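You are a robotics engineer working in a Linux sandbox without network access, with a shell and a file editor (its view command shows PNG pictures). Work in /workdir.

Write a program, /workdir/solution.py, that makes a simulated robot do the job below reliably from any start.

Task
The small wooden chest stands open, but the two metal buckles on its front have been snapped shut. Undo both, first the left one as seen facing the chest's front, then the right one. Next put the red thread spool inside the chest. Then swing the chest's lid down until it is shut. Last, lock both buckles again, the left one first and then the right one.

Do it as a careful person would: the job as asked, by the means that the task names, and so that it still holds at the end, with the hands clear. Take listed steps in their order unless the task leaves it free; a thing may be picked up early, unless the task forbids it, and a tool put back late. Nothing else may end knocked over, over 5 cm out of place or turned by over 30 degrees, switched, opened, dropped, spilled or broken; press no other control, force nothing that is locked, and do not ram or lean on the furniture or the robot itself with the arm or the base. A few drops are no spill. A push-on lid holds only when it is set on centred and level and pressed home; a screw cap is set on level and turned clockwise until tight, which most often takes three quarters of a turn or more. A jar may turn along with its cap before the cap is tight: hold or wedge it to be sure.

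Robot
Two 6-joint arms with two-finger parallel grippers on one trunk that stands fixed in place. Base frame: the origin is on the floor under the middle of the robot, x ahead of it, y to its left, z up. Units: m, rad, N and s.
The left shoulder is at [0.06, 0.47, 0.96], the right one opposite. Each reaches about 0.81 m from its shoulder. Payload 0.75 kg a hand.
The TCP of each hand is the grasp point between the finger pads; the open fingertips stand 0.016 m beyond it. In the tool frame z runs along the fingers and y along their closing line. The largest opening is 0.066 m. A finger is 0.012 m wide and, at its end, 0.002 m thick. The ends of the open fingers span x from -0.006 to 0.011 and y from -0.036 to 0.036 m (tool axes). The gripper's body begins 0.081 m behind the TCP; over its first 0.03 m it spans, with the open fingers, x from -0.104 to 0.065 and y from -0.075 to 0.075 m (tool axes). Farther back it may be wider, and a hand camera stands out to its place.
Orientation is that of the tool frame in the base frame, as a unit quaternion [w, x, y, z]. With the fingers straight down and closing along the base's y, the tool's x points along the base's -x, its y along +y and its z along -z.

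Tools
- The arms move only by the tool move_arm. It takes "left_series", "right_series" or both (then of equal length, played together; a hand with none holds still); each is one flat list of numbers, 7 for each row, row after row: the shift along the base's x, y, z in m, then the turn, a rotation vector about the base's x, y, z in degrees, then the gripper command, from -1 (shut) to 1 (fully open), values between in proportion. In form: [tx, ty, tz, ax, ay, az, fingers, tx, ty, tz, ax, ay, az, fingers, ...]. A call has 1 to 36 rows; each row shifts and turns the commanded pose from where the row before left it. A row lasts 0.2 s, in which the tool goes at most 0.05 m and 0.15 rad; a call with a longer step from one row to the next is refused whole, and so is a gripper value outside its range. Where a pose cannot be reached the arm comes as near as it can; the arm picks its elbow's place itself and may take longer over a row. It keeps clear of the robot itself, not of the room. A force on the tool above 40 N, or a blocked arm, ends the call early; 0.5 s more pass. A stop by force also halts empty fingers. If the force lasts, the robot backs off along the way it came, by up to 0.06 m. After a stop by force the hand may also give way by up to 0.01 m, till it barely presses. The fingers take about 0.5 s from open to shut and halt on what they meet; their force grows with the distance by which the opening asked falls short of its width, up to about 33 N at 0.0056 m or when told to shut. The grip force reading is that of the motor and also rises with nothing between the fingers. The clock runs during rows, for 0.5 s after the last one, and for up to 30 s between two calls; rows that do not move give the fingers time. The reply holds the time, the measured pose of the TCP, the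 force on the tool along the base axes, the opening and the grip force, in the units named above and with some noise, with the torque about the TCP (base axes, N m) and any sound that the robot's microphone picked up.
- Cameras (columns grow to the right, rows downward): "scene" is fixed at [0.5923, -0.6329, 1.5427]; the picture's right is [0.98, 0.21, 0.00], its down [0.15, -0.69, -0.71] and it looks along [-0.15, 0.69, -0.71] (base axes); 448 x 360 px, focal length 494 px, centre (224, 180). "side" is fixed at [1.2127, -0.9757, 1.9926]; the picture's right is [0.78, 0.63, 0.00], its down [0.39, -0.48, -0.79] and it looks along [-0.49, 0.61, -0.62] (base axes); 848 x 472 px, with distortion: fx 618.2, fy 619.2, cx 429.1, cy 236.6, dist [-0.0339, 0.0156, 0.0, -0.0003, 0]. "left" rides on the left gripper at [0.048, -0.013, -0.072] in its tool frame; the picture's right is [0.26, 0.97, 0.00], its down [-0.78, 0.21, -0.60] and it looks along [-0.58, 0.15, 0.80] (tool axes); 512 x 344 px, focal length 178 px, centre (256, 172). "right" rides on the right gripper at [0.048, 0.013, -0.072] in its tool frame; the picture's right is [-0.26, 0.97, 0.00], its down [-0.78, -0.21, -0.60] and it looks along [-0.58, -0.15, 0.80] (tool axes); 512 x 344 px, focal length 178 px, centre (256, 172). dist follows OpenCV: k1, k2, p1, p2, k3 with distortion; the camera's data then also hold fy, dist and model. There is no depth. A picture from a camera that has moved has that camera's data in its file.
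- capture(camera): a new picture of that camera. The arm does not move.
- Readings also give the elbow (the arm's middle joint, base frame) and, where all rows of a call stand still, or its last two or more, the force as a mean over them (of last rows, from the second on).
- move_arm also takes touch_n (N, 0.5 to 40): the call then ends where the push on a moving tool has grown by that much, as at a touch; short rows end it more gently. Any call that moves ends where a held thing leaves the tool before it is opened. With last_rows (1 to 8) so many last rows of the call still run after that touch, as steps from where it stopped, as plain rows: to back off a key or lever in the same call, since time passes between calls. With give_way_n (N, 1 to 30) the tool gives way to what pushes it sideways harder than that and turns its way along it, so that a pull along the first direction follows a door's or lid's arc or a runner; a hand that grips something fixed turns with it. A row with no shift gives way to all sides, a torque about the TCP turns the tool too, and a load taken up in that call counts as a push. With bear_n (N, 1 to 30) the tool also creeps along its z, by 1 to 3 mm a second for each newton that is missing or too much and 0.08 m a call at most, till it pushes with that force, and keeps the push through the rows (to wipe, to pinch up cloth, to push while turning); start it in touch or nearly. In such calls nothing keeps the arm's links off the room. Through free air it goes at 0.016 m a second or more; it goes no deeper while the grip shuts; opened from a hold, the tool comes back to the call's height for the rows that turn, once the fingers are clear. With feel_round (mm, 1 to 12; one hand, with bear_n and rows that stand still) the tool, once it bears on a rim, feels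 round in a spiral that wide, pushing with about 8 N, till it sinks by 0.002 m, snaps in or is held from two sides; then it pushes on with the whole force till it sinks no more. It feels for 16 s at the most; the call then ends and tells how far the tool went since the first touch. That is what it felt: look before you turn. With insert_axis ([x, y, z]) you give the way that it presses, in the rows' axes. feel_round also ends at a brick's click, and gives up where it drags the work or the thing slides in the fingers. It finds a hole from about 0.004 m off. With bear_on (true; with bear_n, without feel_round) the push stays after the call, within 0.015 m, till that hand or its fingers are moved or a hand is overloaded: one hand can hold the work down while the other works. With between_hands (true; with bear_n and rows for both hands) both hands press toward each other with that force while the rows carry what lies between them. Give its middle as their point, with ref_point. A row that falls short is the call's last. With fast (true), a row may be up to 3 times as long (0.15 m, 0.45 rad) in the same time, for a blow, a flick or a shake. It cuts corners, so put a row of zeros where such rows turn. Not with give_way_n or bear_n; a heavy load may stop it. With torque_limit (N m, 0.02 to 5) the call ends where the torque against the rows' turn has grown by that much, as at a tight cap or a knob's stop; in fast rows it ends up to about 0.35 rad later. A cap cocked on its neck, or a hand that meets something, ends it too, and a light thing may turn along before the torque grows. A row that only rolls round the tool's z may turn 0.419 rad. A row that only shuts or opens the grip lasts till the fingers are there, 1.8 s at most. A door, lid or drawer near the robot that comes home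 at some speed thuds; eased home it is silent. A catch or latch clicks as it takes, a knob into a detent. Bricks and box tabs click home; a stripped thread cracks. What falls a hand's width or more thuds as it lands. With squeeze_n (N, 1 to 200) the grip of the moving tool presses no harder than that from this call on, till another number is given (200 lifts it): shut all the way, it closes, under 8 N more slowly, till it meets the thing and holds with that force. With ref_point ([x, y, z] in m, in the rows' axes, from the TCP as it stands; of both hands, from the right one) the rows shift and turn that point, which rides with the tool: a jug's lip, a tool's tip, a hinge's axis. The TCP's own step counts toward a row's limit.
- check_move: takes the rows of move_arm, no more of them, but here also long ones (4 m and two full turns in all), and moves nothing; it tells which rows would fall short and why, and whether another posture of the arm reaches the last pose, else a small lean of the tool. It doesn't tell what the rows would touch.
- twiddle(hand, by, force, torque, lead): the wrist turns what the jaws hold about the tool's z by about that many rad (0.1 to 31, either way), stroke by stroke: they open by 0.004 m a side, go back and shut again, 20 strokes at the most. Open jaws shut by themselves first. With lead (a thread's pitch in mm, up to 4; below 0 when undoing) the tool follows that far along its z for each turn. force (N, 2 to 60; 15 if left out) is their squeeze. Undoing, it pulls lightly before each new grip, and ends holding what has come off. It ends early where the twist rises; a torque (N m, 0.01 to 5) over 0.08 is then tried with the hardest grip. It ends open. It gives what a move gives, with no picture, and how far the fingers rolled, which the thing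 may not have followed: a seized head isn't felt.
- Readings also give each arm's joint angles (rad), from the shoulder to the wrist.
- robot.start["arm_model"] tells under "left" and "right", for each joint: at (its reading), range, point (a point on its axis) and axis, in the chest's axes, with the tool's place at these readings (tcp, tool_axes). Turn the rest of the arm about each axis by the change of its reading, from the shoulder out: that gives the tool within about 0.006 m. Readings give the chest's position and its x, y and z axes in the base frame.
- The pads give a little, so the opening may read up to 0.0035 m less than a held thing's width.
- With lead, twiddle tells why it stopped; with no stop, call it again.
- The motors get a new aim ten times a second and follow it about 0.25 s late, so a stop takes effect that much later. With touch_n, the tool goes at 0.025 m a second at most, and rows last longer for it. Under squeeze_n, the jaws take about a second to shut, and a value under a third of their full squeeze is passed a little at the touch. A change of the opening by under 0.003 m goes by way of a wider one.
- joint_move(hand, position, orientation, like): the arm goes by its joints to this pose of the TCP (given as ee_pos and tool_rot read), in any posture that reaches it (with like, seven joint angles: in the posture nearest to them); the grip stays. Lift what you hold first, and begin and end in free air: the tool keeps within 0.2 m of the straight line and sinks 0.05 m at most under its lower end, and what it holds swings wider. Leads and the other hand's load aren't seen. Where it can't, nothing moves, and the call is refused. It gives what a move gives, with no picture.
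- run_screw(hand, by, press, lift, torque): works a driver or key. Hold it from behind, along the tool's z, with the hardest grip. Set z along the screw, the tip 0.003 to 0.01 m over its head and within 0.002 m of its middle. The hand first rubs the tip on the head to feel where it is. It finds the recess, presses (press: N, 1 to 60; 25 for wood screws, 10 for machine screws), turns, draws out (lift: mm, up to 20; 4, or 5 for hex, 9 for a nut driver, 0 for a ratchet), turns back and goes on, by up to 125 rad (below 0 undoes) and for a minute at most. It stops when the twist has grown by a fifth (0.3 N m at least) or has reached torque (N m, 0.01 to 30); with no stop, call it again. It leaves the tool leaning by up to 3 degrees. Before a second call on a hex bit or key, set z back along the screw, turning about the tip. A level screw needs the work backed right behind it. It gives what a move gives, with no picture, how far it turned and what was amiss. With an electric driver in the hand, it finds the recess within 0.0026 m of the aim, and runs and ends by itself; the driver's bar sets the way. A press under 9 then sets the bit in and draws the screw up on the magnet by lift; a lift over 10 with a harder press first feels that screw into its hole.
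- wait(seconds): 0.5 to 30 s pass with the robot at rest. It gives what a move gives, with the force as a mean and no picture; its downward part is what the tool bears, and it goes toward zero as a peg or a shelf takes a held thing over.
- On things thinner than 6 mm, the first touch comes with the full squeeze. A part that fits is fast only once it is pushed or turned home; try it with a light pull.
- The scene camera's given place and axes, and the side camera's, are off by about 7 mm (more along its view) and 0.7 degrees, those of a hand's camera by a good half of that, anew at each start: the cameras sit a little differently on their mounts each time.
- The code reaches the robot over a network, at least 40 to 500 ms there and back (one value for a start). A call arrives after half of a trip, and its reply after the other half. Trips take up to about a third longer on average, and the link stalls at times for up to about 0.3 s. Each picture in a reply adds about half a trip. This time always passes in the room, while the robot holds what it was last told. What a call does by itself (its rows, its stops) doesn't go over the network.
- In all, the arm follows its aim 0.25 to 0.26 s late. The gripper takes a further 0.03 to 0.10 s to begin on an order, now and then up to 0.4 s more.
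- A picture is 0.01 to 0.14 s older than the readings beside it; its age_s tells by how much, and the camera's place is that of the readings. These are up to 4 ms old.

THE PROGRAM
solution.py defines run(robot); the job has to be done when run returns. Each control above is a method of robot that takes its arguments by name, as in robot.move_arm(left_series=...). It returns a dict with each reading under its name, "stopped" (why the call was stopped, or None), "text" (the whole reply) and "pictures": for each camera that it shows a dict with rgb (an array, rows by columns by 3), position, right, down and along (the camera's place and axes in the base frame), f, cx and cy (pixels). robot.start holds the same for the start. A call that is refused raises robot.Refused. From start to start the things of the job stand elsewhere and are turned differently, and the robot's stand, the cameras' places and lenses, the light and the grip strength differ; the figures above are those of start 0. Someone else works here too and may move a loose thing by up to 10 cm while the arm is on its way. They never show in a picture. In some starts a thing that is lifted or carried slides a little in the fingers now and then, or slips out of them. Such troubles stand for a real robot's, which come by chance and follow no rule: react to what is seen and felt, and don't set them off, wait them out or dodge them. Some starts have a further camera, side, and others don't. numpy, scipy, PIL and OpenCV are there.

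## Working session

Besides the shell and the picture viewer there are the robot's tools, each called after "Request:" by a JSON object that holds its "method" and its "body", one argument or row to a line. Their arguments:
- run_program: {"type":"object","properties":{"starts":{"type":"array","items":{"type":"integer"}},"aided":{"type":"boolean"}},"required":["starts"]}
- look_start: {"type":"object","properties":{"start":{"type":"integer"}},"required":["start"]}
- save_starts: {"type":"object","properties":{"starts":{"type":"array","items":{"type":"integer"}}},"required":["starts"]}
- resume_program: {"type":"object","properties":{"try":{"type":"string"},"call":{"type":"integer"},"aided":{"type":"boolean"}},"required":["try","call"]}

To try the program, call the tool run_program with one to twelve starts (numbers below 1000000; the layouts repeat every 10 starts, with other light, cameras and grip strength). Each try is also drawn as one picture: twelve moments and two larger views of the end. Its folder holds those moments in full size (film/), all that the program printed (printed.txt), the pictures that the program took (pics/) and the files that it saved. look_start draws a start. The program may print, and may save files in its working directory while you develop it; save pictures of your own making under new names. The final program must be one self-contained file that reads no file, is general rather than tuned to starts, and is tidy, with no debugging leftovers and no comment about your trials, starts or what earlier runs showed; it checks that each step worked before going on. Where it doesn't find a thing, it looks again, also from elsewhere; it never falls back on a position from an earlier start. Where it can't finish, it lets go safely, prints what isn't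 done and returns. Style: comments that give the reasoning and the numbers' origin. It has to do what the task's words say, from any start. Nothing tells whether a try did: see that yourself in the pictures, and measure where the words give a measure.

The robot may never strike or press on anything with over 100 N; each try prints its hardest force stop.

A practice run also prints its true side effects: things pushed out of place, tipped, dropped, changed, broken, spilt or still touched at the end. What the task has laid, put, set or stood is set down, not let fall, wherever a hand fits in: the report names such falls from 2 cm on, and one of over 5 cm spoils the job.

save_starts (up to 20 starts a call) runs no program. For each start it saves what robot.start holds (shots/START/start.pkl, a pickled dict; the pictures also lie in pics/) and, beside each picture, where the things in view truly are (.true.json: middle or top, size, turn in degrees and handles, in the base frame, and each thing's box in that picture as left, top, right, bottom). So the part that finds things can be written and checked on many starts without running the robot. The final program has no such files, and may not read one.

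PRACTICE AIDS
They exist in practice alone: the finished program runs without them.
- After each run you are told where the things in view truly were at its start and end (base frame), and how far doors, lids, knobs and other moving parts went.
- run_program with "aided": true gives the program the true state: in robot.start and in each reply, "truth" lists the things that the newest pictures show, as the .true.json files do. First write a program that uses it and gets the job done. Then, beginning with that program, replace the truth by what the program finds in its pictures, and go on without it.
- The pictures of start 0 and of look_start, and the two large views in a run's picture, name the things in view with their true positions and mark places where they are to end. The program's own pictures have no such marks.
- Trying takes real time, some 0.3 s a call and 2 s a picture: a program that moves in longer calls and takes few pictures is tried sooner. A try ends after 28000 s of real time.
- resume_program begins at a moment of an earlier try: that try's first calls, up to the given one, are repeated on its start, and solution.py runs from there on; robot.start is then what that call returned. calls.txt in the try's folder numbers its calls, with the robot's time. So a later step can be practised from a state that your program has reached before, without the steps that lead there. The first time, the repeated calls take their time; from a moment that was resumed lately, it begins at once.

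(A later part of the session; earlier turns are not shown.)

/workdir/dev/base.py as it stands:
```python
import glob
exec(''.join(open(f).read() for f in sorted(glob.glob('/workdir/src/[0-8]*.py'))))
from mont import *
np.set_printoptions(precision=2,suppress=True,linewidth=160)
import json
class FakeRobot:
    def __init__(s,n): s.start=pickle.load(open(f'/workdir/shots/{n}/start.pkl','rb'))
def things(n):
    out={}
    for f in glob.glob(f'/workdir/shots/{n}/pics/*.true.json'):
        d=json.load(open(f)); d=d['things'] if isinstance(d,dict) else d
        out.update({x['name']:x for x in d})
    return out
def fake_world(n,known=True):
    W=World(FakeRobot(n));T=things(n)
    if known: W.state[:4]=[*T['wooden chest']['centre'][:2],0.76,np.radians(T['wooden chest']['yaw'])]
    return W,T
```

```bash
cd /workdir; cat src/60_spool.py src/70_lid.py src/80_job.py dev/dbg.py
```

```text
# ---------------------------------------------------------------- the spool

# The spool stays upright if the hand keeps its dip. At 43 degrees the arm still reaches
# the box, and the front rim fits in behind the fingers with 15 mm to spare.
SPOOL_PITCH = 43
SPOOL_PLACE = np.array([0.085, -0.022, BOX_TOP])
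CARRY_HEIGHT = RIM + 0.025      # of the spool's foot


def overview(u):
    """A pose from which the right hand's camera sees the table in front of the chest."""
    return np.array([u, -0.19, 0.23]), tool_axes(62)


def find_spool(world):
    """Centre and axis of the spool, from the first of several views that shows it."""
    for u in (0, -0.13, 0.13):
        world.move("right", overview(u))
        for name in ["right"] + world.fixed_cameras:
            seen = spot_spool(world.look(name))
            if seen:
                return seen[1:]
    raise Failed("the spool isn't to be seen")


def spool_grip(world, centre, axis):
    """The hand's pose for the spool: its upper part, 8 mm in from the fingers' ends."""
    if axis[2]:
        yaws = [0, -10, 10, -20, 20, -30, 30]
    else:       # lying: take it across or end to end; the fingers turn it by the rest
        square = (np.degrees(np.arctan2(axis[1], axis[0])) + 45) % 90 - 45
        yaws = square + np.array([0, -10, 10, -20, 20])
    best, best_bend = None, 0.0
    for yaw in yaws:
        axes = tool_axes(SPOOL_PITCH, yaw)
        tip = centre + UP * (0.008 if axis[2] else 0.003) + axes[:, 2] * 0.008
        try:
            lift = world.postures("right", [(tip + h * UP, axes) for h in np.arange(0.18, -0.01, -0.03)])
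        except OutOfReach:
            continue
        # With its wrist straight the arm can't follow a line, so a bend of 0.25 rad is sought.
        bend = min(0.25, np.abs(lift)[:, 4].min())
        if bend > best_bend:
            best, best_bend = (tip, axes), bend
    if best is None:
        raise OutOfReach("the spool is out of the right arm's reach")
    return best


def pick_spool(world, centre, axis):
    """Close in on the spool, looking again until it is where it was last seen, and grip it."""
    world.aim_fingers("right", MAX_GAP)
    for _ in range(5):
        tip, axes = spool_grip(world, centre, axis)
        world.move("right", (tip - 0.055 * axes[:, 2], axes), squeeze_n=FULL_SQUEEZE)
        seen = spot_spool(world.look("right"))
        if not seen:
            raise Failed("the spool isn't where it was seen")
        moved = np.linalg.norm(seen[1] - centre)
        centre, axis = seen[1:]
        if moved < 0.012:
            break
    tip, axes = spool_grip(world, centre, axis)
    world.reach("right", (tip, axes), tolerance=0.003, step=0.012)
    if not 0.02 < world.grip("right", 0) < 0.048:
        raise Failed("the fingers missed the spool")
    world.carries_spool = True
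    tip, axes = world.tip("right")
    return (centre * [1, 1, 0] - tip) @ axes


def set_spool_down(world, foot):
    """Carry the spool, whose foot is this far from the fingertips, onto the box."""
    tip, held = world.tip("right")
    axes = tool_axes(SPOOL_PITCH)
    place = SPOOL_PLACE - axes @ foot
    high = place[2] - BOX_TOP + CARRY_HEIGHT
    world.move("right", (np.r_[tip[:2], high], held))
    world.move("right", (np.r_[place[:2], high], axes))
    world.look("right")
    world.reach("right", (place + 0.012 * UP, axes), tolerance=0.003, step=0.012)
    world.sweep("right", (place - 0.001 * UP, axes), step=0.004)
    world.grip("right", 0.06)
    world.carries_spool = False
    world.move("right", (place - 0.03 * axes[:, 2] + 0.03 * UP, axes), step=0.012)


def stow_spool(world):
    for _ in range(4):
        centre, axis = find_spool(world)
        if over_chest(centre):
            return
        set_spool_down(world, pick_spool(world, centre, axis))
    raise Failed("the spool doesn't stay in the chest")


# ---------------------------------------------------------------- the lid

# Two stiff straps hang from the lid's front corners. Left to themselves they land on
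# the side walls and prop the lid at 32 degrees, or on the buckles' pads at 16. So
# the left hand tips the lid only to 44. From there the right hand lowers it by the
# right strap, while the left hand holds the left strap away from the front.
STRAP_PIVOT = np.array([0.0, -0.0908, 0.146])       # on the shut lid
STRAP_SKEW = 0.19       # the right strap's hinge is askew: it swings this much along u
HANDOVER = 44.0
SHUT = 3.0


def lid_angle(world, low=0.0, high=100.0):
    """The lid's angle. One view alone can take the lid's top edge for its lower one."""
    world.move("right", ((0.10, -0.22, 0.22), tool_axes(42)))
    world.lid = None
    angles = np.arange(low, high + 0.5)
    scores = sum(lid_scores(world.look(name), angles) for name in ("right", "scene"))
    world.lid = angles[scores.argmax()]
    return world.lid


def around_lid(angle, depth):
    """The left hand's pose around the lid's left end, 65 mm from the hinge, below the strap."""
    tip = (-HALF_U + depth, LID_HINGE[1] - 0.065, RIM + LID_HEIGHT / 2)
    return on_lid(tip, angle), about_u(-angle) @ tool_axes(0, -90, 90)


def tip_lid(world):
    """Swing the lid from wide open to about HANDOVER, loosely between the left fingers."""
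    start = world.lid
    world.jump("left", world.posture("left", np.array([-0.30, 0, 0.30]), tool_axes(60, -90)))
    world.locate("left")
    axes = around_lid(start, 0)[1]
    world.jump("left", world.posture("left", np.array([-0.26, 0.04, 0.24]), axes, near=ELBOW_BENT))
    world.move("left", around_lid(start, -0.027))
    world.look("left")
    world.reach("left", around_lid(start, 0.014), tolerance=0.004, step=0.01)
    world.grip("left", 0.040)
    world.lid = None
    # In the loose grip the lid ends 8 degrees ahead of the hand.
    if not world.sweep("left", *[around_lid(a, 0.014) for a in np.linspace(start, HANDOVER + 8, 9)]):
        raise Failed("the lid doesn't swing")


def on_right_strap(lid, swing, length, pitch, depth=0.010):
    """The right hand's pose on its strap, which is swung outwards by swing degrees."""
    bend = np.radians(lid - swing)
    along = np.array([STRAP_SKEW * np.sin(bend), np.sin(bend), -np.cos(bend)])
    axes = tool_axes(pitch)
    point = on_lid(STRAP_PIVOT + [BUCKLE_U["right"], 0, 0] + length * along, lid)
    return point + depth * axes[:, 2], axes


def behind_left_strap(lid, ahead=0.028, below=0.045, u=-0.166):
    """The left fingertips' pose behind their strap, but never close to the front wall."""
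    _, v, w = on_lid(STRAP_PIVOT, lid)
    return np.array([u, max(v - ahead, -0.106), max(w - below, 0.125)]), tool_axes(20, -90)


def take_right_strap(world, lid):
    """Pinch the right strap by its edges, and swing it out; returns where it is held."""
    length, hanging = 0.06, -5
    world.aim_fingers("right", 0.05)
    world.move("right", on_right_strap(lid, hanging, length, 30, depth=-0.04), squeeze_n=FULL_SQUEEZE)
    world.look("right")
    world.reach("right", on_right_strap(lid, hanging, length, 30), tolerance=0.003, step=0.01)
    if not 0.02 < world.grip("right", 0, squeeze_n=8) < 0.031:
        raise Failed("the fingers missed the right strap")
    poses = [on_right_strap(lid, hanging + (35 - hanging) * t, length, 30 + 12 * t)
             for t in np.linspace(0, 1, 7)[1:]]
    if not world.sweep("right", *poses):
        raise Failed("the right strap doesn't swing out")
    return length


def lower_lid(world, lid, length):
    """Ease the lid shut by its right strap, with the left one held out till it passes its pad."""
    world.grip("left", 0.05)
    tip, axes = world.tip("left")
    world.move("left", (tip - [0.04, 0, 0], axes))
    world.aim_fingers("left", 0)
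    world.move("left", behind_left_strap(lid, -0.03, 0.07, u=-0.21))
    world.move("left", behind_left_strap(lid, -0.03, 0.07), step=0.012)
    world.sweep("left", behind_left_strap(lid), step=0.012)
    world.lid = None
    for start, end in ((lid, 28), (28, 14), (14, 7)):
        angles = np.linspace(start, end, int((start - end) / 2) + 2)[1:]
        right = [on_right_strap(a, min(35, 20 + a / 2), length, 42) for a in angles]
        left = [behind_left_strap(a) for a in angles]
        went = world.follow({"right": world.postures("right", right),
                             "left": world.postures("left", left)})
        if not went or world.miss("right", right[-1][0]) > 0.015:
            raise Failed("the lid is caught on its way down")
    world.sweep("left", behind_left_strap(7, u=-0.215), step=0.012)
    world.sweep("right", on_right_strap(-1, 20, length, 42), step=0.0015)
    world.grip("right", 0.05)


def shut_lid(world):
    tip_lid(world)
    lid = lid_angle(world, HANDOVER - 12, HANDOVER + 10)
    lower_lid(world, lid, take_right_strap(world, lid))
    withdraw(world, "right")
    withdraw(world, "left")
    go_home(world, "left")
    if lid_angle(world) > SHUT:
        raise Failed("the lid stands ajar")
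    world.lid = 0.0


# ---------------------------------------------------------------- the job

def go_home(world, hand):
    """Rest a hand high up in front of its own shoulder, fingers down."""
    arm = world.arms[hand]
    position = np.array([0.28, 0.45 if hand == "left" else -0.45, 1.17])
    world.jump(hand, arm.inverse((position, np.diag([-1.0, 1, -1])), HOME_POSTURE))


def withdraw(world, hand):
    """Draw a hand back along its fingers, then up, so that it is in free air."""
    tip, axes = world.tip(hand)
    back = tip - 0.04 * axes[:, 2]
    world.aim_fingers(hand, MAX_GAP)
    world.sweep(hand, (back, axes), (np.r_[back[:2], max(back[2], 0.22)], axes))


def find_chest(world):
    """Find the chest in a fixed camera's picture, and check that with the right hand's."""
    for name in world.fixed_cameras * 2:
        if world.search(name):
            world.jump("right", world.posture("right", *overview(-0.05)))
            if world.look("right").fits:
                return
        go_home(world, "right")     # it may have been in the way
    raise Failed("the chest isn't to be seen")


def run(robot):
    world = World(robot)
    go_home(world, "left")
    find_chest(world)
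    swing_buckle(world, "left", UNDONE)
    swing_buckle(world, "right", UNDONE)
    stow_spool(world)
    shut_lid(world)
    swing_buckle(world, "left", LOCKED)
    swing_buckle(world, "right", LOCKED)
    withdraw(world, "right")



# ---- development aids
import pickle, sys, traceback, time, builtins
np.set_printoptions(precision=1,suppress=True,linewidth=200)
LOG=[];_F=open('dbg.txt','w')
def dprint(*a): builtins.print(*a,file=_F);_F.flush()
def print(*a): builtins.print(*a);dprint('PRINT',*a)
def _truth(rep):
    t=rep.get('truth') or []
    if isinstance(t,dict): t=t['things']
    return {x['name']:x for x in t}
_SKIP=('look','locate','capture','accept','call','play','follow','sweep','move','reach','g','<genexpr>','<listcomp>','grip','jump','<lambda>')
def _where():
    f=sys._getframe(2)
    while f:
        if f.f_code.co_name not in _SKIP: return f.f_code.co_name
        f=f.f_back
_call=Body.call
def call(self,control,**a):
    try: r=_call(self,control,**a)
    except Failed as e:
        dprint('   !!',control,e); raise
    self.last=r; self.ncall=getattr(self,'ncall',0)+1; self.t=r.get('time_s',getattr(self,'t',0))
    odd=[l for l in r.get('text','').split('\n') if l.strip() and not any(l.startswith(p) for p in ('time_s','left_','right_','chest ','truth','right joints allow','left joints allow'))]
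    if control!='capture' and (r['stopped'] or odd): dprint('   !',self.ncall,control,_where(),'t',r['time_s'],str(odd)[:300])
    return r
Body.call=call
_follow=Body.follow
def follow(self,postures,**o):
    q0={h:self.arms[h].q for h in postures};n=getattr(self,'ncall',0)
    r=_follow(self,postures,**o)
    for h,ps in postures.items():
        a=self.arms[h];q=a.q;a.q=ps[-1];want=self.tip(h)[0];a.q=q;tip=self.tip(h)[0]
        dprint('   > c%d %s %s to %s miss %s | dq %s err %s lag %s F %s gap %.1f'%(self.ncall,_where(),h[0],want*1000,(tip-want)*1000,np.round((ps[-1]-q0[h])*1000).astype(int),np.round((q-ps[-1])*1000).astype(int),np.round(a.lag*1000).astype(int),np.round(self.last[h+'_wrist_force']).astype(int),a.gap*1000))
    return r
Body.follow=follow
_capture=World.capture
def capture(self,name):
    p=_capture(self,name);T=_truth(self.last)
    ang=' '.join(''.join(w[0] for w in k.replace('chest ','').split()).upper()+'=%.0f'%v['now'] for k,v in sorted(T.items()) if 'buckle' in k or k=='chest lid' or 'strap' in k)
    d=dict(pictures=self.last['pictures'],truth=T,pose=p.pose,covered=p.covered,found=0,state=self.state.copy(),mounts=dict(self.mounts),q={h:a.q for h,a in self.arms.items()},gap={h:a.gap for h,a in self.arms.items()},lid=self.lid,tip={h:self.tip(h) for h in self.arms},where=_where())
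    LOG.append((str(len(LOG)),d))
    s='%d c%d t%.0f %s %s'%(len(LOG)-1,self.ncall,self.t,d['where'],name)
    if name in self.arms: s+=' tip %s gap %.1f'%(self.tip(name)[0]*1000,self.arms[name].gap*1000)
    if 'wooden chest' in T:
        c=T['wooden chest'];s+=' | '+ang+' C(%.3f %.3f %.0f)'%(*c['centre'][:2],c['yaw'])
        if 'thread spool' in T: s+=' S%s tilt %s'%(in_frame((np.array(T['thread spool']['centre']),np.eye(3)),np.r_[c['centre'][:2],.76,np.radians(c['yaw'])])[0]*1000,T['thread spool'].get('tilt'))
    dprint(s);return p
World.capture=capture
_accept=World.accept
def accept(self,name,p,fit):
    before=self.tip(name)[0] if name in self.arms else p.pose[0]
    _accept(self,name,p,fit);d=LOG[-1][1];d.update(pose=p.pose,found=fit[0],state=self.state.copy(),tip={h:self.tip(h) for h in self.arms})
    dprint('      fit %.2f'%fit[0],((self.tip(name)[0] if name in self.arms else p.pose[0])-before)*1000);return p
World.accept=accept
def _trace(n):
    f=globals().get(n)
    def g(*a,**k):
        r=f(*a,**k);dprint('  =',n,[x if isinstance(x,str) else round(float(x),3) for x in a if isinstance(x,(str,float,int))],r if not isinstance(r,tuple) else [np.round(np.array(x)*1000) for x in r]);return r
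    globals()[n]=g
for _n in ('buckle_angle','lid_angle','spot_spool','pull_loop','push_loop','pick_spool','spool_in_hand'): _trace(_n)
_grip=Body.grip
def grip(self,hand,gap,**o):
    r=_grip(self,hand,gap,**o)
    if gap==0: dprint('      pinch at',self.tip(hand)[0]*1000,'gap %.1f'%(r*1000))
    return r
Body.grip=grip
_init=Failed.__init__
def _finit(self,*a):
    Exception.__init__(self,*a)
    if 'spool_grip' not in [f.name for f in traceback.extract_stack()]: dprint('   FAILED',*a,[f.name for f in traceback.extract_stack()[-6:-1]])
Failed.__init__=_finit
_run=run
def run(robot):
    t=time.process_time()
    try: _run(robot)
    except Exception as e: traceback.print_exc(file=_F);print('EXC',repr(e))
    finally: pickle.dump(LOG,open('log.pkl','wb'));dprint('cpu %.0f'%(time.process_time()-t))
```

```bash
cd /workdir; ls runs | tail -30; cat dev/dry.py; cat dev/bk.py; cat dev/x1.py; cut -c1-210 runs/014_start3/dbg.txt | head -150
```

```text
002_start0
003_start0
004_start0
004_start1
005_start0
006_start0
007_start0
008_start0
009_start0
010_start0
011_start2
012_start0
012_start12
012_start15
013_start0
013_start12
013_start15
014_start1
014_start12
014_start15
014_start2
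014_start3
014_start4
014_start6
014_start7
014_start8
014_start9
015_start2
# kinematic dry run of the whole job over all layouts, with vision replaced by the truth
from base import *
import traceback,sys
class Sim:
    class Refused(Exception): pass
    def __init__(s,n):
        s.start=FakeRobot(n).start;s.arms={h:Arm(s,h) for h in('left','right')};s.cmd={h:a.forward(a.q) for h,a in s.arms.items()};s.block=0;s.rec=[];s.t=0
    def reply(s):
        r=dict(stopped=None,pictures=s.start['pictures'])
        for h,a in s.arms.items():
            r[h+'_finger_gap']=a.gap;r[h+'_joint angles']=np.insert(a.q,2,0);r[h+'_ee_pos']=a.forward(a.q)[0]
        return r
    def note(s,h):
        f=sys._getframe();names=[]
        while f: names.append(f.f_code.co_name);f=f.f_back
        s.rec.append((h,[n for n in names if n in('swing_buckle','stow_spool','tip_lid','take_right_strap','lower_lid')][:1],s.arms[h].q.copy()))
    def move_arm(s,**k):
        for h,a in s.arms.items():
            if h+'_series' not in k: continue
            rows=np.array(k[h+'_series']).reshape(-1,7);assert len(rows)<=36;s.t+=0.2*len(rows)+0.5
            for r in rows:
                assert abs(r[6])<=1
                s.cmd[h]=shifted(s.cmd[h],np.r_[r[:3],np.radians(r[3:6])]);a.q=a.inverse(s.cmd[h],a.q);s.note(h)
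            a.gap=(r[6]+1)/2*MAX_GAP
            if a.gap==0 and h=='right':
                f=sys._getframe();names=[]
                while f: names.append(f.f_code.co_name);f=f.f_back
                a.gap=0.0365 if 'pull_loop' in names else 0.026
        return s.reply()
    def joint_move(s,hand,position,orientation,like):
        a=s.arms[hand];a.q=np.array(like)[Arm.JOINTS];s.cmd[hand]=a.forward(a.q);s.note(hand);return s.reply()
    def capture(s,camera): return s.reply()
Arm.BAND=Arm.BAND*0
class P: fits=True
World.look=World.capture=lambda s,n:P
def search(s,n): s.state[:4]=FR;return True
World.search=search
def buckle_angle(world,side,axes):
    for height in (0.13, 0.075): world.move("right", ((BUCKLE_U[side], -0.138, height), axes))
    return ANG.pop(0)
def spot_spool(p): return (1,SP.pop(0),UP)
def lid_angle(world,low=0,high=100):
    world.move("right", ((0.10, -0.22, 0.22), tool_axes(42)));world.lid=LA.pop(0);return world.lid
import base
for _f in (buckle_angle,spot_spool,lid_angle): setattr(base,_f.__name__,_f)
if __name__=="__main__":
  for n in (0,1,2,3,4,5,6,7,8,9):
    T=things(n);FR=np.r_[T['wooden chest']['centre'][:2],0.76,np.radians(T['wooden chest']['yaw'])]
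    c=in_frame((np.array(T['thread spool']['centre']),np.eye(3)),FR)[0];SP=[c,c,SPOOL_PLACE,SPOOL_PLACE];ANG=[170,110,2]*2+[2,115,170]*2;LA=[44,0]
    R=Sim(n)
    try: run(R)
    except Exception: print(n,traceback.format_exc()[-300:])
    out={}
    for h,w,q in R.rec: out.setdefault((h[0],*w),[]).append(q)
    print(n,'%.0fs'%R.t,' | '.join('%s elbow>%.2f wrist %.2f lim %.2f'%(':'.join(k),np.min(v,0)[2],np.abs(v).min(0)[4],min((np.array(v)-R.arms['left'].limits[:,0]).min(),(R.arms['left'].limits[:,1]-np.array(v)).min())) for k,v in out.items() if len(k)>1))
import re,glob,sys
for f in sorted(glob.glob('/workdir/runs/%s_*/dbg.txt'%sys.argv[1]),key=lambda f:int(f.split('start')[1].split('/')[0])):
    s='';true={};prev=None
    for l in open(f):
        for k,v in re.findall(r'([LR])B=(-?\d+)',l): true[k]=v
        m=re.match(r"  = buckle_angle \['(\w)\w+'.*?\] (\S+)",l)
        if m:
            if m[1]!=prev: s+='\n    '+m[1]+':';prev=m[1]
            s+=' %d(%s)'%(float(m[2]),true.get(m[1].upper(),'?'))
        if 'pinch at' in l and float(l.split()[-1])>30: s+=' g%.0f'%float(l.split()[-1])
        if 'left the tool' in l: s+=' slip%s'%re.search(r'row (\d+)',l)[1]
        if 'click' in l: s+=' CLICK'
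        if '= push_loop' in l: s+=' push'
        if 'FAILED' in l: s+=' FAILED'+l[9:50].strip()
    print(f.split('/')[-2],s)


def _run(robot):
    world=World(robot);go_home(world,'left');find_chest(world)
    arm=world.arms['right'];ax=tool_axes(43)
    def st(t): dprint(t,'tip',world.tip('right')[0]*1000,'q',np.round(arm.q,3).tolist(),'F',world.last['right_wrist_force'],world.last['stopped'])
    a=np.array([0.1,-0.12,0.21]);world.move('right',(a,ax));st('a')
    for v in (-0.04,-0.016,0.0,0.01):
        for back in (0,1):
            p=a if back else np.array([0.1,v,0.21])
            try:
                ok=world.sweep('right',(p,ax));st('sweep %s %s %s'%(v,back,ok))
                if not ok:
                    ok=world.sweep('right',(p,ax));st('  again %s'%ok)
            except Failed as e: dprint('failed',e)
    for v in (0.0,0.012):
        for back in (0,1):
            p=a if back else np.array([0.1,v,0.21])
            try: world.jump('right',world.posture('right',p,ax)-[0,0.045*back,0.016*(1-back),0,0,0]);st('jump %s %s'%(v,back))
            except Failed as e: dprint('failed',e);st('')
    # tiny jumps as a resync
    for i in range(3):
        world.jump('right',arm.q-arm.lag);st('resync');dprint(arm.lag*1000,world.t)
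0 c2 t2 search scene | L=95 LB=170 LLS=88 RB=170 C(0.532 0.081 -44) S[ -49.8 -177.3   21. ] tilt 0
      fit 0.76 [-218.3  351.5 -757. ]
1 c4 t11 find_chest right tip [ -51.9 -190.8  206.9] gap 66.0 | L=95 LB=170 LLS=88 RB=170 RLS=88 C(0.532 0.081 -44) S[ -49.8 -177.3   21. ] tilt 0
      fit 0.85 [10.  -5.7 -1.8]
   > c5 swing_buckle r to [-166.5 -170.   170. ] miss [-2.7  2.8  2.5] | dq [ 284  115   62 -497 -359  586] err [ -1   7 -22  22   8 -19] lag [-3  2 22  3  6 -4] F [ -4 -13   1] gap 66.0
   > c6 buckle_angle r to [-166.5 -138.   130. ] miss [-0.8  1.9  2.2] | dq [-29 138 -88 -28 -53  13] err [ 0  2 -8  2  1  1] lag [  3   6  14  10  10 -12] F [ -5 -16   2] gap 66.0
2 c7 t14 buckle_angle right tip [-167.3 -136.1  132.2] gap 66.0 | L=95 LB=170 LLS=88 RB=170 C(0.532 0.081 -44) S[ -49.8 -177.3   21. ] tilt 0
      fit 0.82 [ 2.5  2.8 -1.8]
   > c8 buckle_angle r to [-166.5 -138.    75. ] miss [-0.2 -0.2 -0.3] | dq [   2   74   66 -124 -116  143] err [-1 -1  5 -4 -8  7] lag [ -3   6  -3  11  10 -11] F [2 3 5] gap 66.0
3 c9 t16 buckle_angle right tip [-166.7 -138.2   74.7] gap 66.0 | L=95 LB=170 LLS=88 RB=170 C(0.532 0.081 -44) S[ -49.8 -177.3   21. ] tilt 0
      fit 0.88 [ 0.3 -0.4  0.2]
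  = buckle_angle ['left'] 167.0
   > c10 line_up r to [-166.5 -109.7   83.4] miss [ 1.3 -1.7 -3.8] | dq [ -22   71 -168  124   69 -157] err [-1  1 10 -5 -4  5] lag [ 3  6 11 -2 -6  3] F [ -5 -18   2] gap 50.3
4 c11 t18 line_up right tip [-165.2 -111.4   79.5] gap 50.3 | L=95 LB=170 LLS=88 RB=170 C(0.532 0.081 -44) S[ -49.8 -177.3   21. ] tilt 0
      fit 0.87 [-0.1  0.4  0.4]
   > c12 line_up r to [-166.5  -94.7   78.4] miss [-0.5 -1.2 -0.1] | dq [ -10   56 -100   47   29  -58] err [ 0 -2  3  9  1 -6] lag [ 2  6 16 -5 -8  5] F [ -7 -21   3] gap 50.3
   > c13 line_up r to [-166.5  -94.7   78.4] miss [ 2.   0.8 -0.8] | dq [ 0  2 -3 -9 -1  6] err [  0   5  -6 -12   9   9] lag [ 2  5 17 10 -8 -7] F [ -4 -18   3] gap 50.3
   > c14 line_up r to [-166.5  -94.7   78.4] miss [-0.2  0.3 -1.8] | dq [ 0 -5  6 12 -9 -9] err [ 0  5 -4  2  0 -1] lag [ 2 46  0 -2  6  4] F [ 7 21 -5] gap 50.3
   > c15 line_up r to [-166.5  -94.7   78.4] miss [ 0.1  0.5 -1.5] | dq [ 0 -5  4 -2  0  1] err [ 0  4 -3 -1 -1 -3] lag [ 2 48 -2  4  6  4] F [ 6 20 -5] gap 50.3
      pinch at [-166.6  -94.4   77.1] gap 37.3
   > c17 pull_loop r to [-166.5 -109.9   62.3] miss [-0.6 -0.7  0.9] | dq [ 12 -24 102 -92 -56 116] err [ 0 -4  5  3 -5 -4] lag [-3  9 -3  4  6 -3] F [-1  3  5] gap 37.7
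  = pull_loop ['left', 167.0, 100.0] None
   > c19 swing_buckle r to [-166.5 -131.6   65.8] miss [-1.6 -0.   0.1] | dq [ 18 -66 112 -81 -26  96] err [ 2  2 -4  8  2 -9] lag [-3 50 -3  4  6 -3] F [ 6 18 -5] gap 50.5
   > c20 buckle_angle r to [-166.5 -138.   130. ] miss [-0.2 -0.5  1.9] | dq [   4 -123   -9  133  110 -148] err [ -1  -5   1  10   1 -14] lag [-3 50 13 -1 -7  4] F [ 1 -1 -8] gap 66.3
5 c21 t30 buckle_angle right tip [-166.7 -138.5  131.9] gap 66.3 | L=95 LB=106 LLS=88 RB=170 C(0.532 0.081 -44) S[ -49.8 -177.3   21. ] tilt 0
      fit 0.82 [-0.5 -0.2 -0.6]
   > c22 buckle_angle r to [-166.5 -138.    75. ] miss [-2.8 -0.5  0.7] | dq [  -1   91   43 -147 -108  171] err [ 5  0 -1 -5  1 10] lag [-3  8 -3  5  7 -5] F [0 3 6] gap 66.3
6 c23 t32 buckle_angle right tip [-169.3 -138.5   75.7] gap 66.3 | L=95 LB=106 LLS=88 RB=170 C(0.532 0.081 -44) S[ -49.8 -177.3   21. ] tilt 0
      fit 0.90 [ 0.8 -0.3  0.5]
  = buckle_angle ['left'] 105.0
   > c24 line_up r to [-166.5 -125.7   84. ] miss [-0.1  0.6  1.3] | dq [-14  22 -73  73  36 -91] err [ 1  1 -7  2  8 -3] lag [ 2  8 13  3 -6 -2] F [ -6 -18   2] gap 50.0
7 c25 t34 line_up right tip [-166.6 -125.1   85.2] gap 50.0 | L=95 LB=106 LLS=88 RB=170 C(0.532 0.081 -44) S[ -49.8 -177.3   21. ] tilt 0
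      fit 0.87 [-0.2  0.3  0. ]
   > c27 line_up r to [-166.5 -110.7   79. ] miss [ 0.4 -0.5  0.2] | dq [-12  50 -73  40   8 -51] err [ 0 -2  3 -1  0  0] lag [ 3  8 10  4 -2 -3] F [ -6 -18   3] gap 12.9
   > c28 push_loop r to [-166.5  -96.4   47.6] miss [ 0.5 -0.8  0.2] | dq [-11 101 -80 -12 -23   8] err [ 0 -4  9 -7 -6 15] lag [ 3  7 11  4 -2 -3] F [ -7 -20   4] gap 12.9
  = push_loop ['left', 105.0, 6.0] None
   > c29 swing_buckle r to [-166.  -117.2   52.8] miss [-0.4 -0.3 -2.9] | dq [ 15 -69 117 -71 -28  81] err [ -1   5  -2  11  -2 -11] lag [-4 48 -5  3  8  0] F [ 6 20 -7] gap 12.9
   > c30 buckle_angle r to [-166.5 -138.   130. ] miss [-0.3 -2.6 -1.7] | dq [  19 -191   65  106  111 -113] err [  4  -4  14 -19  -4  25] lag [-4 48 -5  4 -2 -3] F [ 6 18 -5] gap 66.0
8 c31 t42 buckle_angle right tip [-166.8 -140.6  128.3] gap 66.0 | L=95 LB=3 LLS=88 RB=170 C(0.532 0.081 -44) S[ -49.8 -177.3   21. ] tilt 0
      fit 0.83 [-0.5  0.   0.1]
   > c32 buckle_angle r to [-166.5 -138.    75. ] miss [-1.   1.4  1.5] | dq [  -5   92   28 -121 -100  135] err [ 0  0 -2 -6 -6  3] lag [4 7 3 1 8 2] F [0 4 4] gap 66.0
9 c33 t44 buckle_angle right tip [-167.5 -136.6   76.5] gap 66.0 | L=95 LB=3 LLS=88 RB=170 C(0.532 0.081 -44) S[ -49.8 -177.3   21. ] tilt 0
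      fit 0.82 [ 0.9 -0.  -0.3]
  = buckle_angle ['left'] 4.0
   > c34 swing_buckle r to [-166.5 -170.   170. ] miss [-1.5  0.7  2. ] | dq [  29 -234   69  154  152 -161] err [  1   1  -9  10   5 -13] lag [-1 46  2 -5 -5  5] F [ 5 16 -2] gap 66.0
   > c35 swing_buckle r to [ 166.5 -170.   170. ] miss [ 1.5 -1.6  1.1] | dq [ -754   -98   167   987  -137 -1435] err [ -5  -5   4  11   3 -16] lag [ 4  7 12  0 -3 -1] F [-13  -7  -2] gap 66.0
   > c36 buckle_angle r to [ 166.5 -138.   130. ] miss [ 0.7 -1.6  0.1] | dq [  25  155 -107    7  -53    6] err [ 0 -4  6 -8 -2 -4] lag [-2  5 14  6  6  0] F [-12  -7   3] gap 66.0
10 c37 t50 buckle_angle right tip [ 167.2 -139.6  130.1] gap 66.0 | L=95 LB=3 LLS=88 RB=170 RLS=88 C(0.532 0.081 -44) S[ -49.8 -177.3   21. ] tilt 0
      fit 0.79 [-1.5  2.2  1. ]
   > c38 buckle_angle r to [ 166.5 -138.    75. ] miss [-0.3 -1.6 -1.5] | dq [   0   96   40  170 -116 -174] err [ 0 -1  4 -8  2 14] lag [-2  2 -1  2  5 -9] F [3 2 6] gap 66.0
11 c39 t52 buckle_angle right tip [ 166.2 -139.6   73.5] gap 66.0 | L=95 LB=3 LLS=88 RB=170 RLS=88 C(0.532 0.081 -44) S[ -49.8 -177.3   21. ] tilt 0
      fit 0.86 [-0.2  0.1 -1.2]
  = buckle_angle ['right'] 166.0
   > c40 line_up r to [ 166.5 -110.    83.3] miss [-0.5  0.3 -0.7] | dq [  15   61 -155 -154   67  167] err [ 0  3 -4  5  6 -2] lag [-2  2 17 -2 -1  0] F [-14 -10   3] gap 49.8
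12 c41 t54 line_up right tip [ 166.  -109.7   82.6] gap 49.8 | L=95 LB=3 LLS=88 RB=170 RLS=88 C(0.532 0.081 -44) S[ -49.8 -177.3   21. ] tilt 0
      fit 0.81 [0.5 0.1 1.3]
   > c42 line_up r to [166.5 -95.   78.3] miss [ 0.2  0.2 -0.1] | dq [  8  52 -77 -43  15  49] err [ -1   1   1  13  -2 -14] lag [-2  4 15  0  2 -1] F [-16 -10   3] gap 49.8
      pinch at [166.3 -94.1  77.8] gap 37.0
   > c44 pull_loop r to [ 166.5 -109.8   62.4] miss [ 0.  -0.3 -0.4] | dq [  -7  -19   96   97  -66 -107] err [  2  -1   3 -10  -6  16] lag [ 1  4  0  1  6 -4] F [4 1 5] gap 37.3
  = pull_loop ['right', 166.0, 100.0] None
   > c46 swing_buckle r to [ 165.9 -130.9   64. ] miss [-1.3  0.8 -1.9] | dq [ -11  -64  107  104  -32 -120] err [ 3  5 -3 -6 -1  7] lag [ 1 45  0  1  6 -4] F [15  9 -6] gap 50.5
   > c47 buckle_angle r to [ 166.5 -138.   130. ] miss [0.4 1.2 0.5] | dq [  -8 -139   -7 -187  129  195] err [-1  2 -2  7 -4 -7] lag [ 1 45 16  7  1 -8] F [-1  0 -9] gap 66.0
13 c48 t63 buckle_angle right tip [ 166.9 -136.8  130.5] gap 66.0 | L=95 LB=3 LLS=88 RB=105 RLS=88 C(0.532 0.081 -44) S[ -49.8 -177.3   21. ] tilt 0
      fit 0.78 [-0.3 -0.2  0.1]
   > c49 buckle_angle r to [ 166.5 -138.    75. ] miss [0.9 0.1 0.3] | dq [   0   94   41  175 -112 -189] err [ 0  0  0 -4 -3  8] lag [ 1  4  0  2  6 -6] F [3 0 6] gap 66.0
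14 c50 t65 buckle_angle right tip [ 167.4 -137.9   75.3] gap 66.0 | L=95 LB=3 LLS=88 RB=105 RLS=88 C(0.532 0.081 -44) S[ -49.8 -177.3   21. ] tilt 0
      fit 0.84 [-0.  -0.6  0.2]
  = buckle_angle ['right'] 104.0
   > c51 line_up r to [ 166.5 -125.9   83.7] miss [ 0.4  0.1 -0. ] | dq [  8  18 -66 -83  38  88] err [  0   1  -3 -16   3  13] lag [ -3   4  15  10  -2 -10] F [-14  -8   3] gap 50.0
15 c52 t67 line_up right tip [ 166.9 -125.9   83.6] gap 50.0 | L=95 LB=3 LLS=88 RB=105 RLS=88 C(0.532 0.081 -44) S[ -49.8 -177.3   21. ] tilt 0
      fit 0.84 [-0.1  0.2  0.1]
   > c54 line_up r to [ 166.5 -110.9   78.7] miss [-0.8 -0.6 -1.2] | dq [  7  49 -71 -30  13  42] err [  2   1   0 -10   2   8] lag [-3  4 13  3  0 -4] F [-11  -7   3] gap 12.9
   > c55 line_up r to [ 166.5 -110.9   78.7] miss [-0.3  1.3 -0.1] | dq [-2 -1  0 10 -2 -7] err [ 2  2 -1  2 -8  0] lag [ 1  4 13 -4  5  1] F [-5 -2  5] gap 12.9
   > c56 line_up r to [ 166.5 -110.9   78.7] miss [-0.4  0.6 -0.2] | dq [-2 -2  1 -2  8 -1] err [ 2  1 -1 -5 -2  5] lag [ 1 46 13 -2  0  1] F [ 3  2 -9] gap 12.9
   > c57 push_loop r to [166.5 -96.4  47.6] miss [-0.9 -0.7 -0.7] | dq [  5  98 -70  30 -25 -28] err [ 1 -1  4  6 -1 -3] lag [-2  5 13 -5 -1  0] F [-16 -12   5] gap 12.9
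  = push_loop ['right', 104.0, 6.0] None
   > c58 swing_buckle r to [ 165.6 -117.1   51.9] miss [-3.1  0.9 -1.7] | dq [  -9  -66  112   89  -37 -101] err [  5   6  -8 -19   8  20] lag [ 1 47  0 -4  1  2] F [16  9 -7] gap 12.9
   > c59 buckle_angle r to [ 166.5 -138.   130. ] miss [-1.5  0.4  0.2] | dq [ -18 -200   66 -147  116  150] err [ 1  1 -3  4  5 -1] lag [ 1 47  0 -5 -1  0] F [14  9 -6] gap 65.8
16 c60 t77 buckle_angle right tip [ 165.  -137.6  130.2] gap 65.8 | L=95 LB=3 LLS=88 RB=2 RLS=88 C(0.532 0.081 -44) S[ -49.8 -177.3   21. ] tilt 0
      fit 0.79 [0.1 0.3 0. ]
   > c61 buckle_angle r to [ 166.5 -138.    75. ] miss [-1.7  0.4 -1.4] | dq [  -1   93   44  178 -120 -196] err [  1   4  -1  18   2 -14] lag [ 1  5 -2 -3  1  1] F [2 1 6] gap 65.8
17 c62 t78 buckle_angle right tip [ 164.8 -137.6   73.6] gap 65.8 | L=95 LB=3 LLS=88 RB=2 RLS=88 C(0.532 0.081 -44) S[ -49.8 -177.3   21. ] tilt 0
      fit 0.85 [ 0.   0.  -1.1]
  = buckle_angle ['right'] 4.0
   > c63 swing_buckle r to [ 166.5 -170.   170. ] miss [-1.1  0.7  2.6] | dq [ -20 -251   62 -223  167  225] err [  0  -3  -1  13   1 -10] lag [ 1 48 -2  0  2 -3] F [13  8 -3] gap 65.8
   > c64 find_spool r to [  -0. -190.  230.] miss [ 1.3 -0.3  0.3] | dq [ 384  -55 -222 -497  471  730] err [ -1  -6  11  -4 -12   6] lag [-2  7 12  6  2 -8] F [ -9 -13  -4] gap 65.8
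18 c65 t83 find_spool right tip [   1.3 -190.3  230.3] gap 65.8 | L=95 LB=3 LLS=88 RB=2 RLS=88 C(0.532 0.081 -44) S[ -49.8 -177.3   21. ] tilt 0
      fit 0.81 [2.5 0.6 2.3]
  = spot_spool [] None
19 c66 t83 find_spool scene | L=95 LB=3 LLS=88 RB=2 RLS=88 C(0.532 0.081 -44) S[ -49.8 -177.3   21. ] tilt 0
      fit 0.76 [ 3.1 -2.4  0.8]
  = spot_spool [] [np.float64(766.0), array([ -54., -178.,   22.]), array([   0.,    0., 1000.])]
   > c67 pick_spool r to [ -59.8 -212.3   61.6] miss [-1.4  1.4 -0.5] | dq [  250   178   528 -1575  -554  1893] err [  2   5 -11  31   1 -25] lag [-2  3 -1  4 -4 -5] F [3 2 3] gap 65.8
20 c68 t87 pick_spool right tip [ -61.2 -211.    61. ] gap 65.8 | L=95 LB=3 LLS=88 RB=2 C(0.532 0.081 -44) S[ -49.8 -177.3   21. ] tilt 0
      fit 0.78 [-0.1 -2.7 -0.5]
  = spot_spool [] [np.float64(959.0), array([ -49., -177.,   21.]), array([   0.,    0., 1000.])]
   > c69 pick_spool r to [ -48.  -171.5   24. ] miss [-1.4  1.4  1.8] | dq [ -61  169 -157 -113  -31   74] err [ 2 -1 -4  1  0  1] lag [  2   6  16  12   1 -12] F [-7 -8  7] gap 65.8
      pinch at [ -49.4 -168.7   25.8] gap 23.1
  = pick_spool [] [ 0. -0.  0.]
   > c71 set_spool_down r to [ -49.4 -168.7  197.7] miss [1.4 0.5 1.5] | dq [    0  -334  -117  1008   168 -1085] err [-4 -4  4 -4 -8  7] lag [ 2 46 14  8 -3 -8] F [ 0  1 -8] gap 23.1
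   > c72 set_spool_down r to [ 83.  -13.3 197.7] miss [-1.  -2.  -2.6] | dq [ -353   527  -911   815   232 -1107] err [  5  -2   7 -18   6  17] lag [ 2  5 16  6 -7 -5] F [-20 -18  -4] gap 23.1
21 c73 t95 set_spool_down right tip [ 82.  -15.4 195.1] gap 23.1 | L=95 LB=3 LLS=88 RB=2 RLS=88 C(0.532 0.081 -44) S[ 81.  -20.5 190. ] tilt 1
      fit 0.82 [-1.9  2.5 -1.2]
   > c74 set_spool_down r to [ 83.  -13.3 146.7] miss [-0.2 -2.3 -6.4] | dq [  -5   16  134   21 -162  -36] err [  2   7  -3 -14  17  17] lag [ 5  4 -6 -2  1  2] F [2 2 6] gap 23.1
   > c75 set_spool_down r to [ 83.  -13.3 146.7] miss [-0.  -1.2 -7.3] | dq [ -2  -7   3  14 -17 -17] err [ -2   9   2  11   3 -11] lag [ 6 45 -7 -8  9 10] F [13 14 -3] gap 23.1
   > c76 set_spool_down r to [ 83.  -13.3 146.7] miss [1.7 2.6 0.8] | dq [  2  -9  -2 -11  -3  11] err [ -1   8 -15 -10  -1  10] lag [ 0 49 19  9 10 -8] F [ 0 -1 -8] gap 23.1
   > c77 set_spool_down r to [ 83.  -13.3 146.7] miss [-0.6  0.3 -3.1] | dq [  1  -8  15  10   1 -10] err [ 1  4  4  2 -8  0] lag [ 0 53 -6 -4 10  6] F [23 21 -3] gap 23.1
   > c78 set_spool_down r to [ 83.  -13.3 133.7] miss [-0.3  0.3  3.7] | dq [ -1   9  17   3 -25  -6] err [  0  -8   8   3 -10  -5] lag [ 0 11 -5 -3  9  6] F [-4 -4  6] gap 23.1
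   > c80 set_spool_down r to [ 83.  -35.3 185.2] miss [ 1.7 -0.7  0.7] | dq [  -2 -144   88   -8   61   10] err [-2 -4  6  1 -4 -5] lag [ 6 55 -5  4 -2 -3] F [19 18 -2] gap 60.2
   > c81 find_spool r to [  -0. -190.  230.] miss [ 1.5 -0.6  7.2] | dq [ 176 -416  398 -149  352  253] err [ -3 -14   1   1   0   0] lag [ 0 53 -2  5 -3 -5] F [12 14  1] gap 60.2
22 c82 t106 find_spool right tip [   1.5 -190.6  237.2] gap 60.2 | L=95 LB=3 LLS=88 RB=2 RLS=88 C(0.532 0.081 -44) S[ 83.1 -22.7 133. ] tilt 0
      fit 0.81 [ 2.1 -1.3  1.3]
  = spot_spool [] [np.float64(918.0), array([ 89., -15., 130.]), array([   0.,    0., 1000.])]
23 c84 t109 tip_lid left tip [-299.7    1.9  292.5] gap 66.0 | L=95 LB=3 LLS=88 RB=2 RLS=88 C(0.532 0.081 -44) S[ 83.1 -22.7 133. ] tilt 0
      fit 0.84 [-2.7  0.4 13.1]
   > c86 tip_lid l to [-208.   110.1  210.3] miss [1.4 1.8 3. ] | dq [-115  342 -275 -101  -92    4] err [ -3  -4 -10  -7   4   0] lag [ 3  2 22  3  6 -4] F [-8 -2  7] gap 66.0
24 c87 t114 tip_lid left tip [-206.6  111.9  213.3] gap 66.0 | L=95 LB=3 LLS=88 RB=2 C(0.532 0.081 -44) S[ 83.1 -22.7 133. ] tilt 0
      fit 0.78 [ 4.2 -4.8  0.5]
   > c88 tip_lid l to [-167.   110.1  210.3] miss [ 0.7 -0.1  0.5] | dq [  86   67 -100   95   58  -48] err [ 4 -1 -1  7  3 -3] lag [-3  0 17 -5 -5  4] F [-11   5   4] gap 66.0
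   > c90 tip_lid l to [-167.    61.   208.4] miss [ 1.1 -2.6  0.8] | dq [ 163  -43  101  184   -5 -852] err [  3  -5  -4 -11   9  11] lag [-2  0 -2 -2  9  2] F [ 2 -3  7] gap 40.1
   > c91 lid_angle r to [ 100. -220.  220.] miss [-0.7  0.5  6.4] | dq [-257 -199  495  423 -616 -573] err [  3 -10  -5 -13   3   4] lag [ 4 46 -1 -3  9  6] F [12  9  0] gap 60.2
25 c92 t121 lid_angle right tip [  99.3 -219.5  226.4] gap 60.2 | L=44 LB=3 LLS=50 RB=2 RLS=50 C(0.532 0.081 -44) S[ 83.1 -22.7 133. ] tilt 0
      fit 0.83 [-1.   0.8 -0.6]
26 c93 t121 lid_angle scene | L=44 LB=3 LLS=50 RB=2 RLS=50 C(0.532 0.081 -44) S[ 83.1 -22.7 133. ] tilt 0
      fit 0.70 [ 0.6 -0.2 -0. ]
  = lid_angle [32.0, 54.0] 46.0
   > c94 take_right_strap r to [175.4 -66.3 235.1] miss [ 2.1 -0.9  2.3] | dq [-117  468 -615  369   15 -388] err [ -5  -4   1  17   3 -17] lag [ 6  6 20 -9 -3  8] F [-16  -7   1] gap 50.2
27 c95 t125 take_right_strap right tip [177.5 -67.2 237.5] gap 50.2 | L=44 LB=3 LLS=50 RB=2 RLS=50 C(0.532 0.081 -44) S[ 83.1 -22.7 133. ] tilt 0
      fit 0.65 [ 0.1  0.7 -0.3]
   > c96 take_right_strap r to [175.4 -23.  210.2] miss [-0.4  0.7  0.1] | dq [  26  184 -235 -136   28  154] err [ 1  2 -3 -6 -1  5] lag [-2  4 21  6 -1 -7] F [-18 -10   0] gap 50.2
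      pinch at [173.8 -21.9 210.4] gap 27.1
   > c98 take_right_strap r to [168.7 -63.9 219.1] miss [-2.9  0.9 -9.7] | dq [   2  -99   27 -269  246  261] err [ 5 14  0 -5 -1  9] lag [-2 41 19  3 -2 -4] F [ 5  4 -3] gap 23.0
   > c100 lower_lid l to [-206.9   60.6  204.6] miss [ 1.9 -0.5  6.9] | dq [-83 -68 125 -75 -67   0] err [  7 -15  -6   7   5  -3] lag [ 2 43 -2  1  9  2] F [ 10  -4 -11] gap 49.8
   > c101 lower_lid l to [-210.    -6.9  204.9] miss [0.9 0.4 4.8] | dq [ 311 -325   -4  133  708  763] err [  3 -10  -4   8   6  -7] lag [ 0 36 16  4 -3 -4] F [  2   2 -12] gap 0.1
   > c102 lower_lid l to [-166.    -6.9  204.9] miss [-1.2  0.8 -0.8] | dq [  37  145 -140   61   14  -37] err [ -5  -1   3 -13  -1   7] lag [ 1 -4 14  1  0  1] F [-9  7  1] gap 0.1
   > c103 lower_lid l to [-166.   -64.9  229.9] miss [0.2 2.9 2.5] | dq [ 247  -82  -26  545  127 -406] err [-6 -4  1  1 -5  1] lag [-2 31 15 -6 -1  5] F [  1   4 -12] gap 0.1
   > c104 lower_lid r to [165.3 -96.5 173.6] miss [ -3.4  -0.5 -10.9] | dq [ -14  -88  297  147 -199 -175] err [ 5 14  5  2 -4 27] lag [ 3 41 -4 -3 11  1] F [18 14 -6] gap 24.4
   > c104 lower_lid l to [-166.   -98.3  185.1] miss [-1.9  1.9 -2.1] | dq [ 144  155   41  187 -205  -98] err [-2 -2  6  5  3 -7] lag [-2 -5 -4 -6 12  5] F [3 0 8] gap 0.1
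   > c105 lower_lid r to [ 163.9 -105.5  129.1] miss [-2.6 -0.8 -2.7] | dq [  -7   19   98  175 -114 -218] err [ 4  1  7  3 -5 22] lag [ 3  5 -4 -3 11  1] F [1 3 4] gap 25.1
   > c105 lower_lid l to [-166.  -106.   144.3] miss [-1.4 -1.1 -0.6] | dq [  33  155   15  -33 -173   75] err [ 6  0  4  9 -3 -3] lag [-2 -5 -4  6 12 -7] F [ 2 -2  8] gap 0.1
   > c106 lower_lid r to [ 163.3 -106.1  106.1] miss [-2.6 -1.7 -3.7] | dq [  -3   35   15  113  -41 -143] err [ 4  1  8  2 -4 26] lag [ 3  5 -4 -3 11  1] F [2 3 4] gap 25.8
   > c106 lower_lid l to [-166. -106.  125.] miss [-2.   0.2 -1.9] | dq [ -6  77   1 -34 -74  38] err [ 3  3  6  5 -6 -1] lag [ 5 -5 -4  6 12 -7] F [ 1 -3  9] gap 0.1
   > c107 lower_lid l to [-215. -106.  125.] miss [-1.   1.   0.3] | dq [ 54 -86 162  42 -81  10] err [ 5  0  3 14 -7 -3] lag [-2 31 -4 -6 12 -7] F [  6  -9 -11] gap 0.1
   > c108 lower_lid r to [ 162.4 -103.8   79.8] miss [-0.3  5.7 12.3] | dq [  -1   51   -7  150  -36 -181] err [  3 -10 -14  -5  -1  29] lag [ 3  5 19 -3 11  1] F [-10  -3   8] gap 25.3
   > c110 withdraw r to [ 164.7 -128.7  220. ] miss [ 1.2  2.6 -0.8] | dq [ -15 -286    3 -464  239  481] err [ -3  11 -15   5   7  -6] lag [ 3 41 19  3 -2 -4] F [ 0  1 -8] gap 65.7
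   > c111 withdraw l to [-255.1 -105.1  220. ] miss [-0.1 -1.4  3.5] | dq [  71 -545   24  452  422 -498] err [ 6 -8 -2 10 -1 -6] lag [-2 31 15 -6 -1  5] F [ -2  -3 -11] gap 65.6
   > c113 lid_angle r to [ 100. -220.  220.] miss [ 1.9  0.9 -0.3] | dq [ 110 -316  452  -70 -136  120] err [ -1   1   6   1 -20  -2] lag [-2 41 -4  3 11 -4] F [13  8 -3] gap 65.7
28 c114 t163 lid_angle right tip [ 101.9 -219.1  219.7] gap 65.7 | L=-0 LB=3 LLS=0 RB=2 RLS=-4 C(0.534 0.081 -44) S[ 83.1 -22.7 133. ] tilt 0
      fit 0.47 [0. 0. 0.]
29 c115 t163 lid_angle scene | L=-0 LB=3 LLS=0 RB=2 RLS=-4 C(0.534 0.081 -44) S[ 83.1 -22.7 133. ] tilt 0
```

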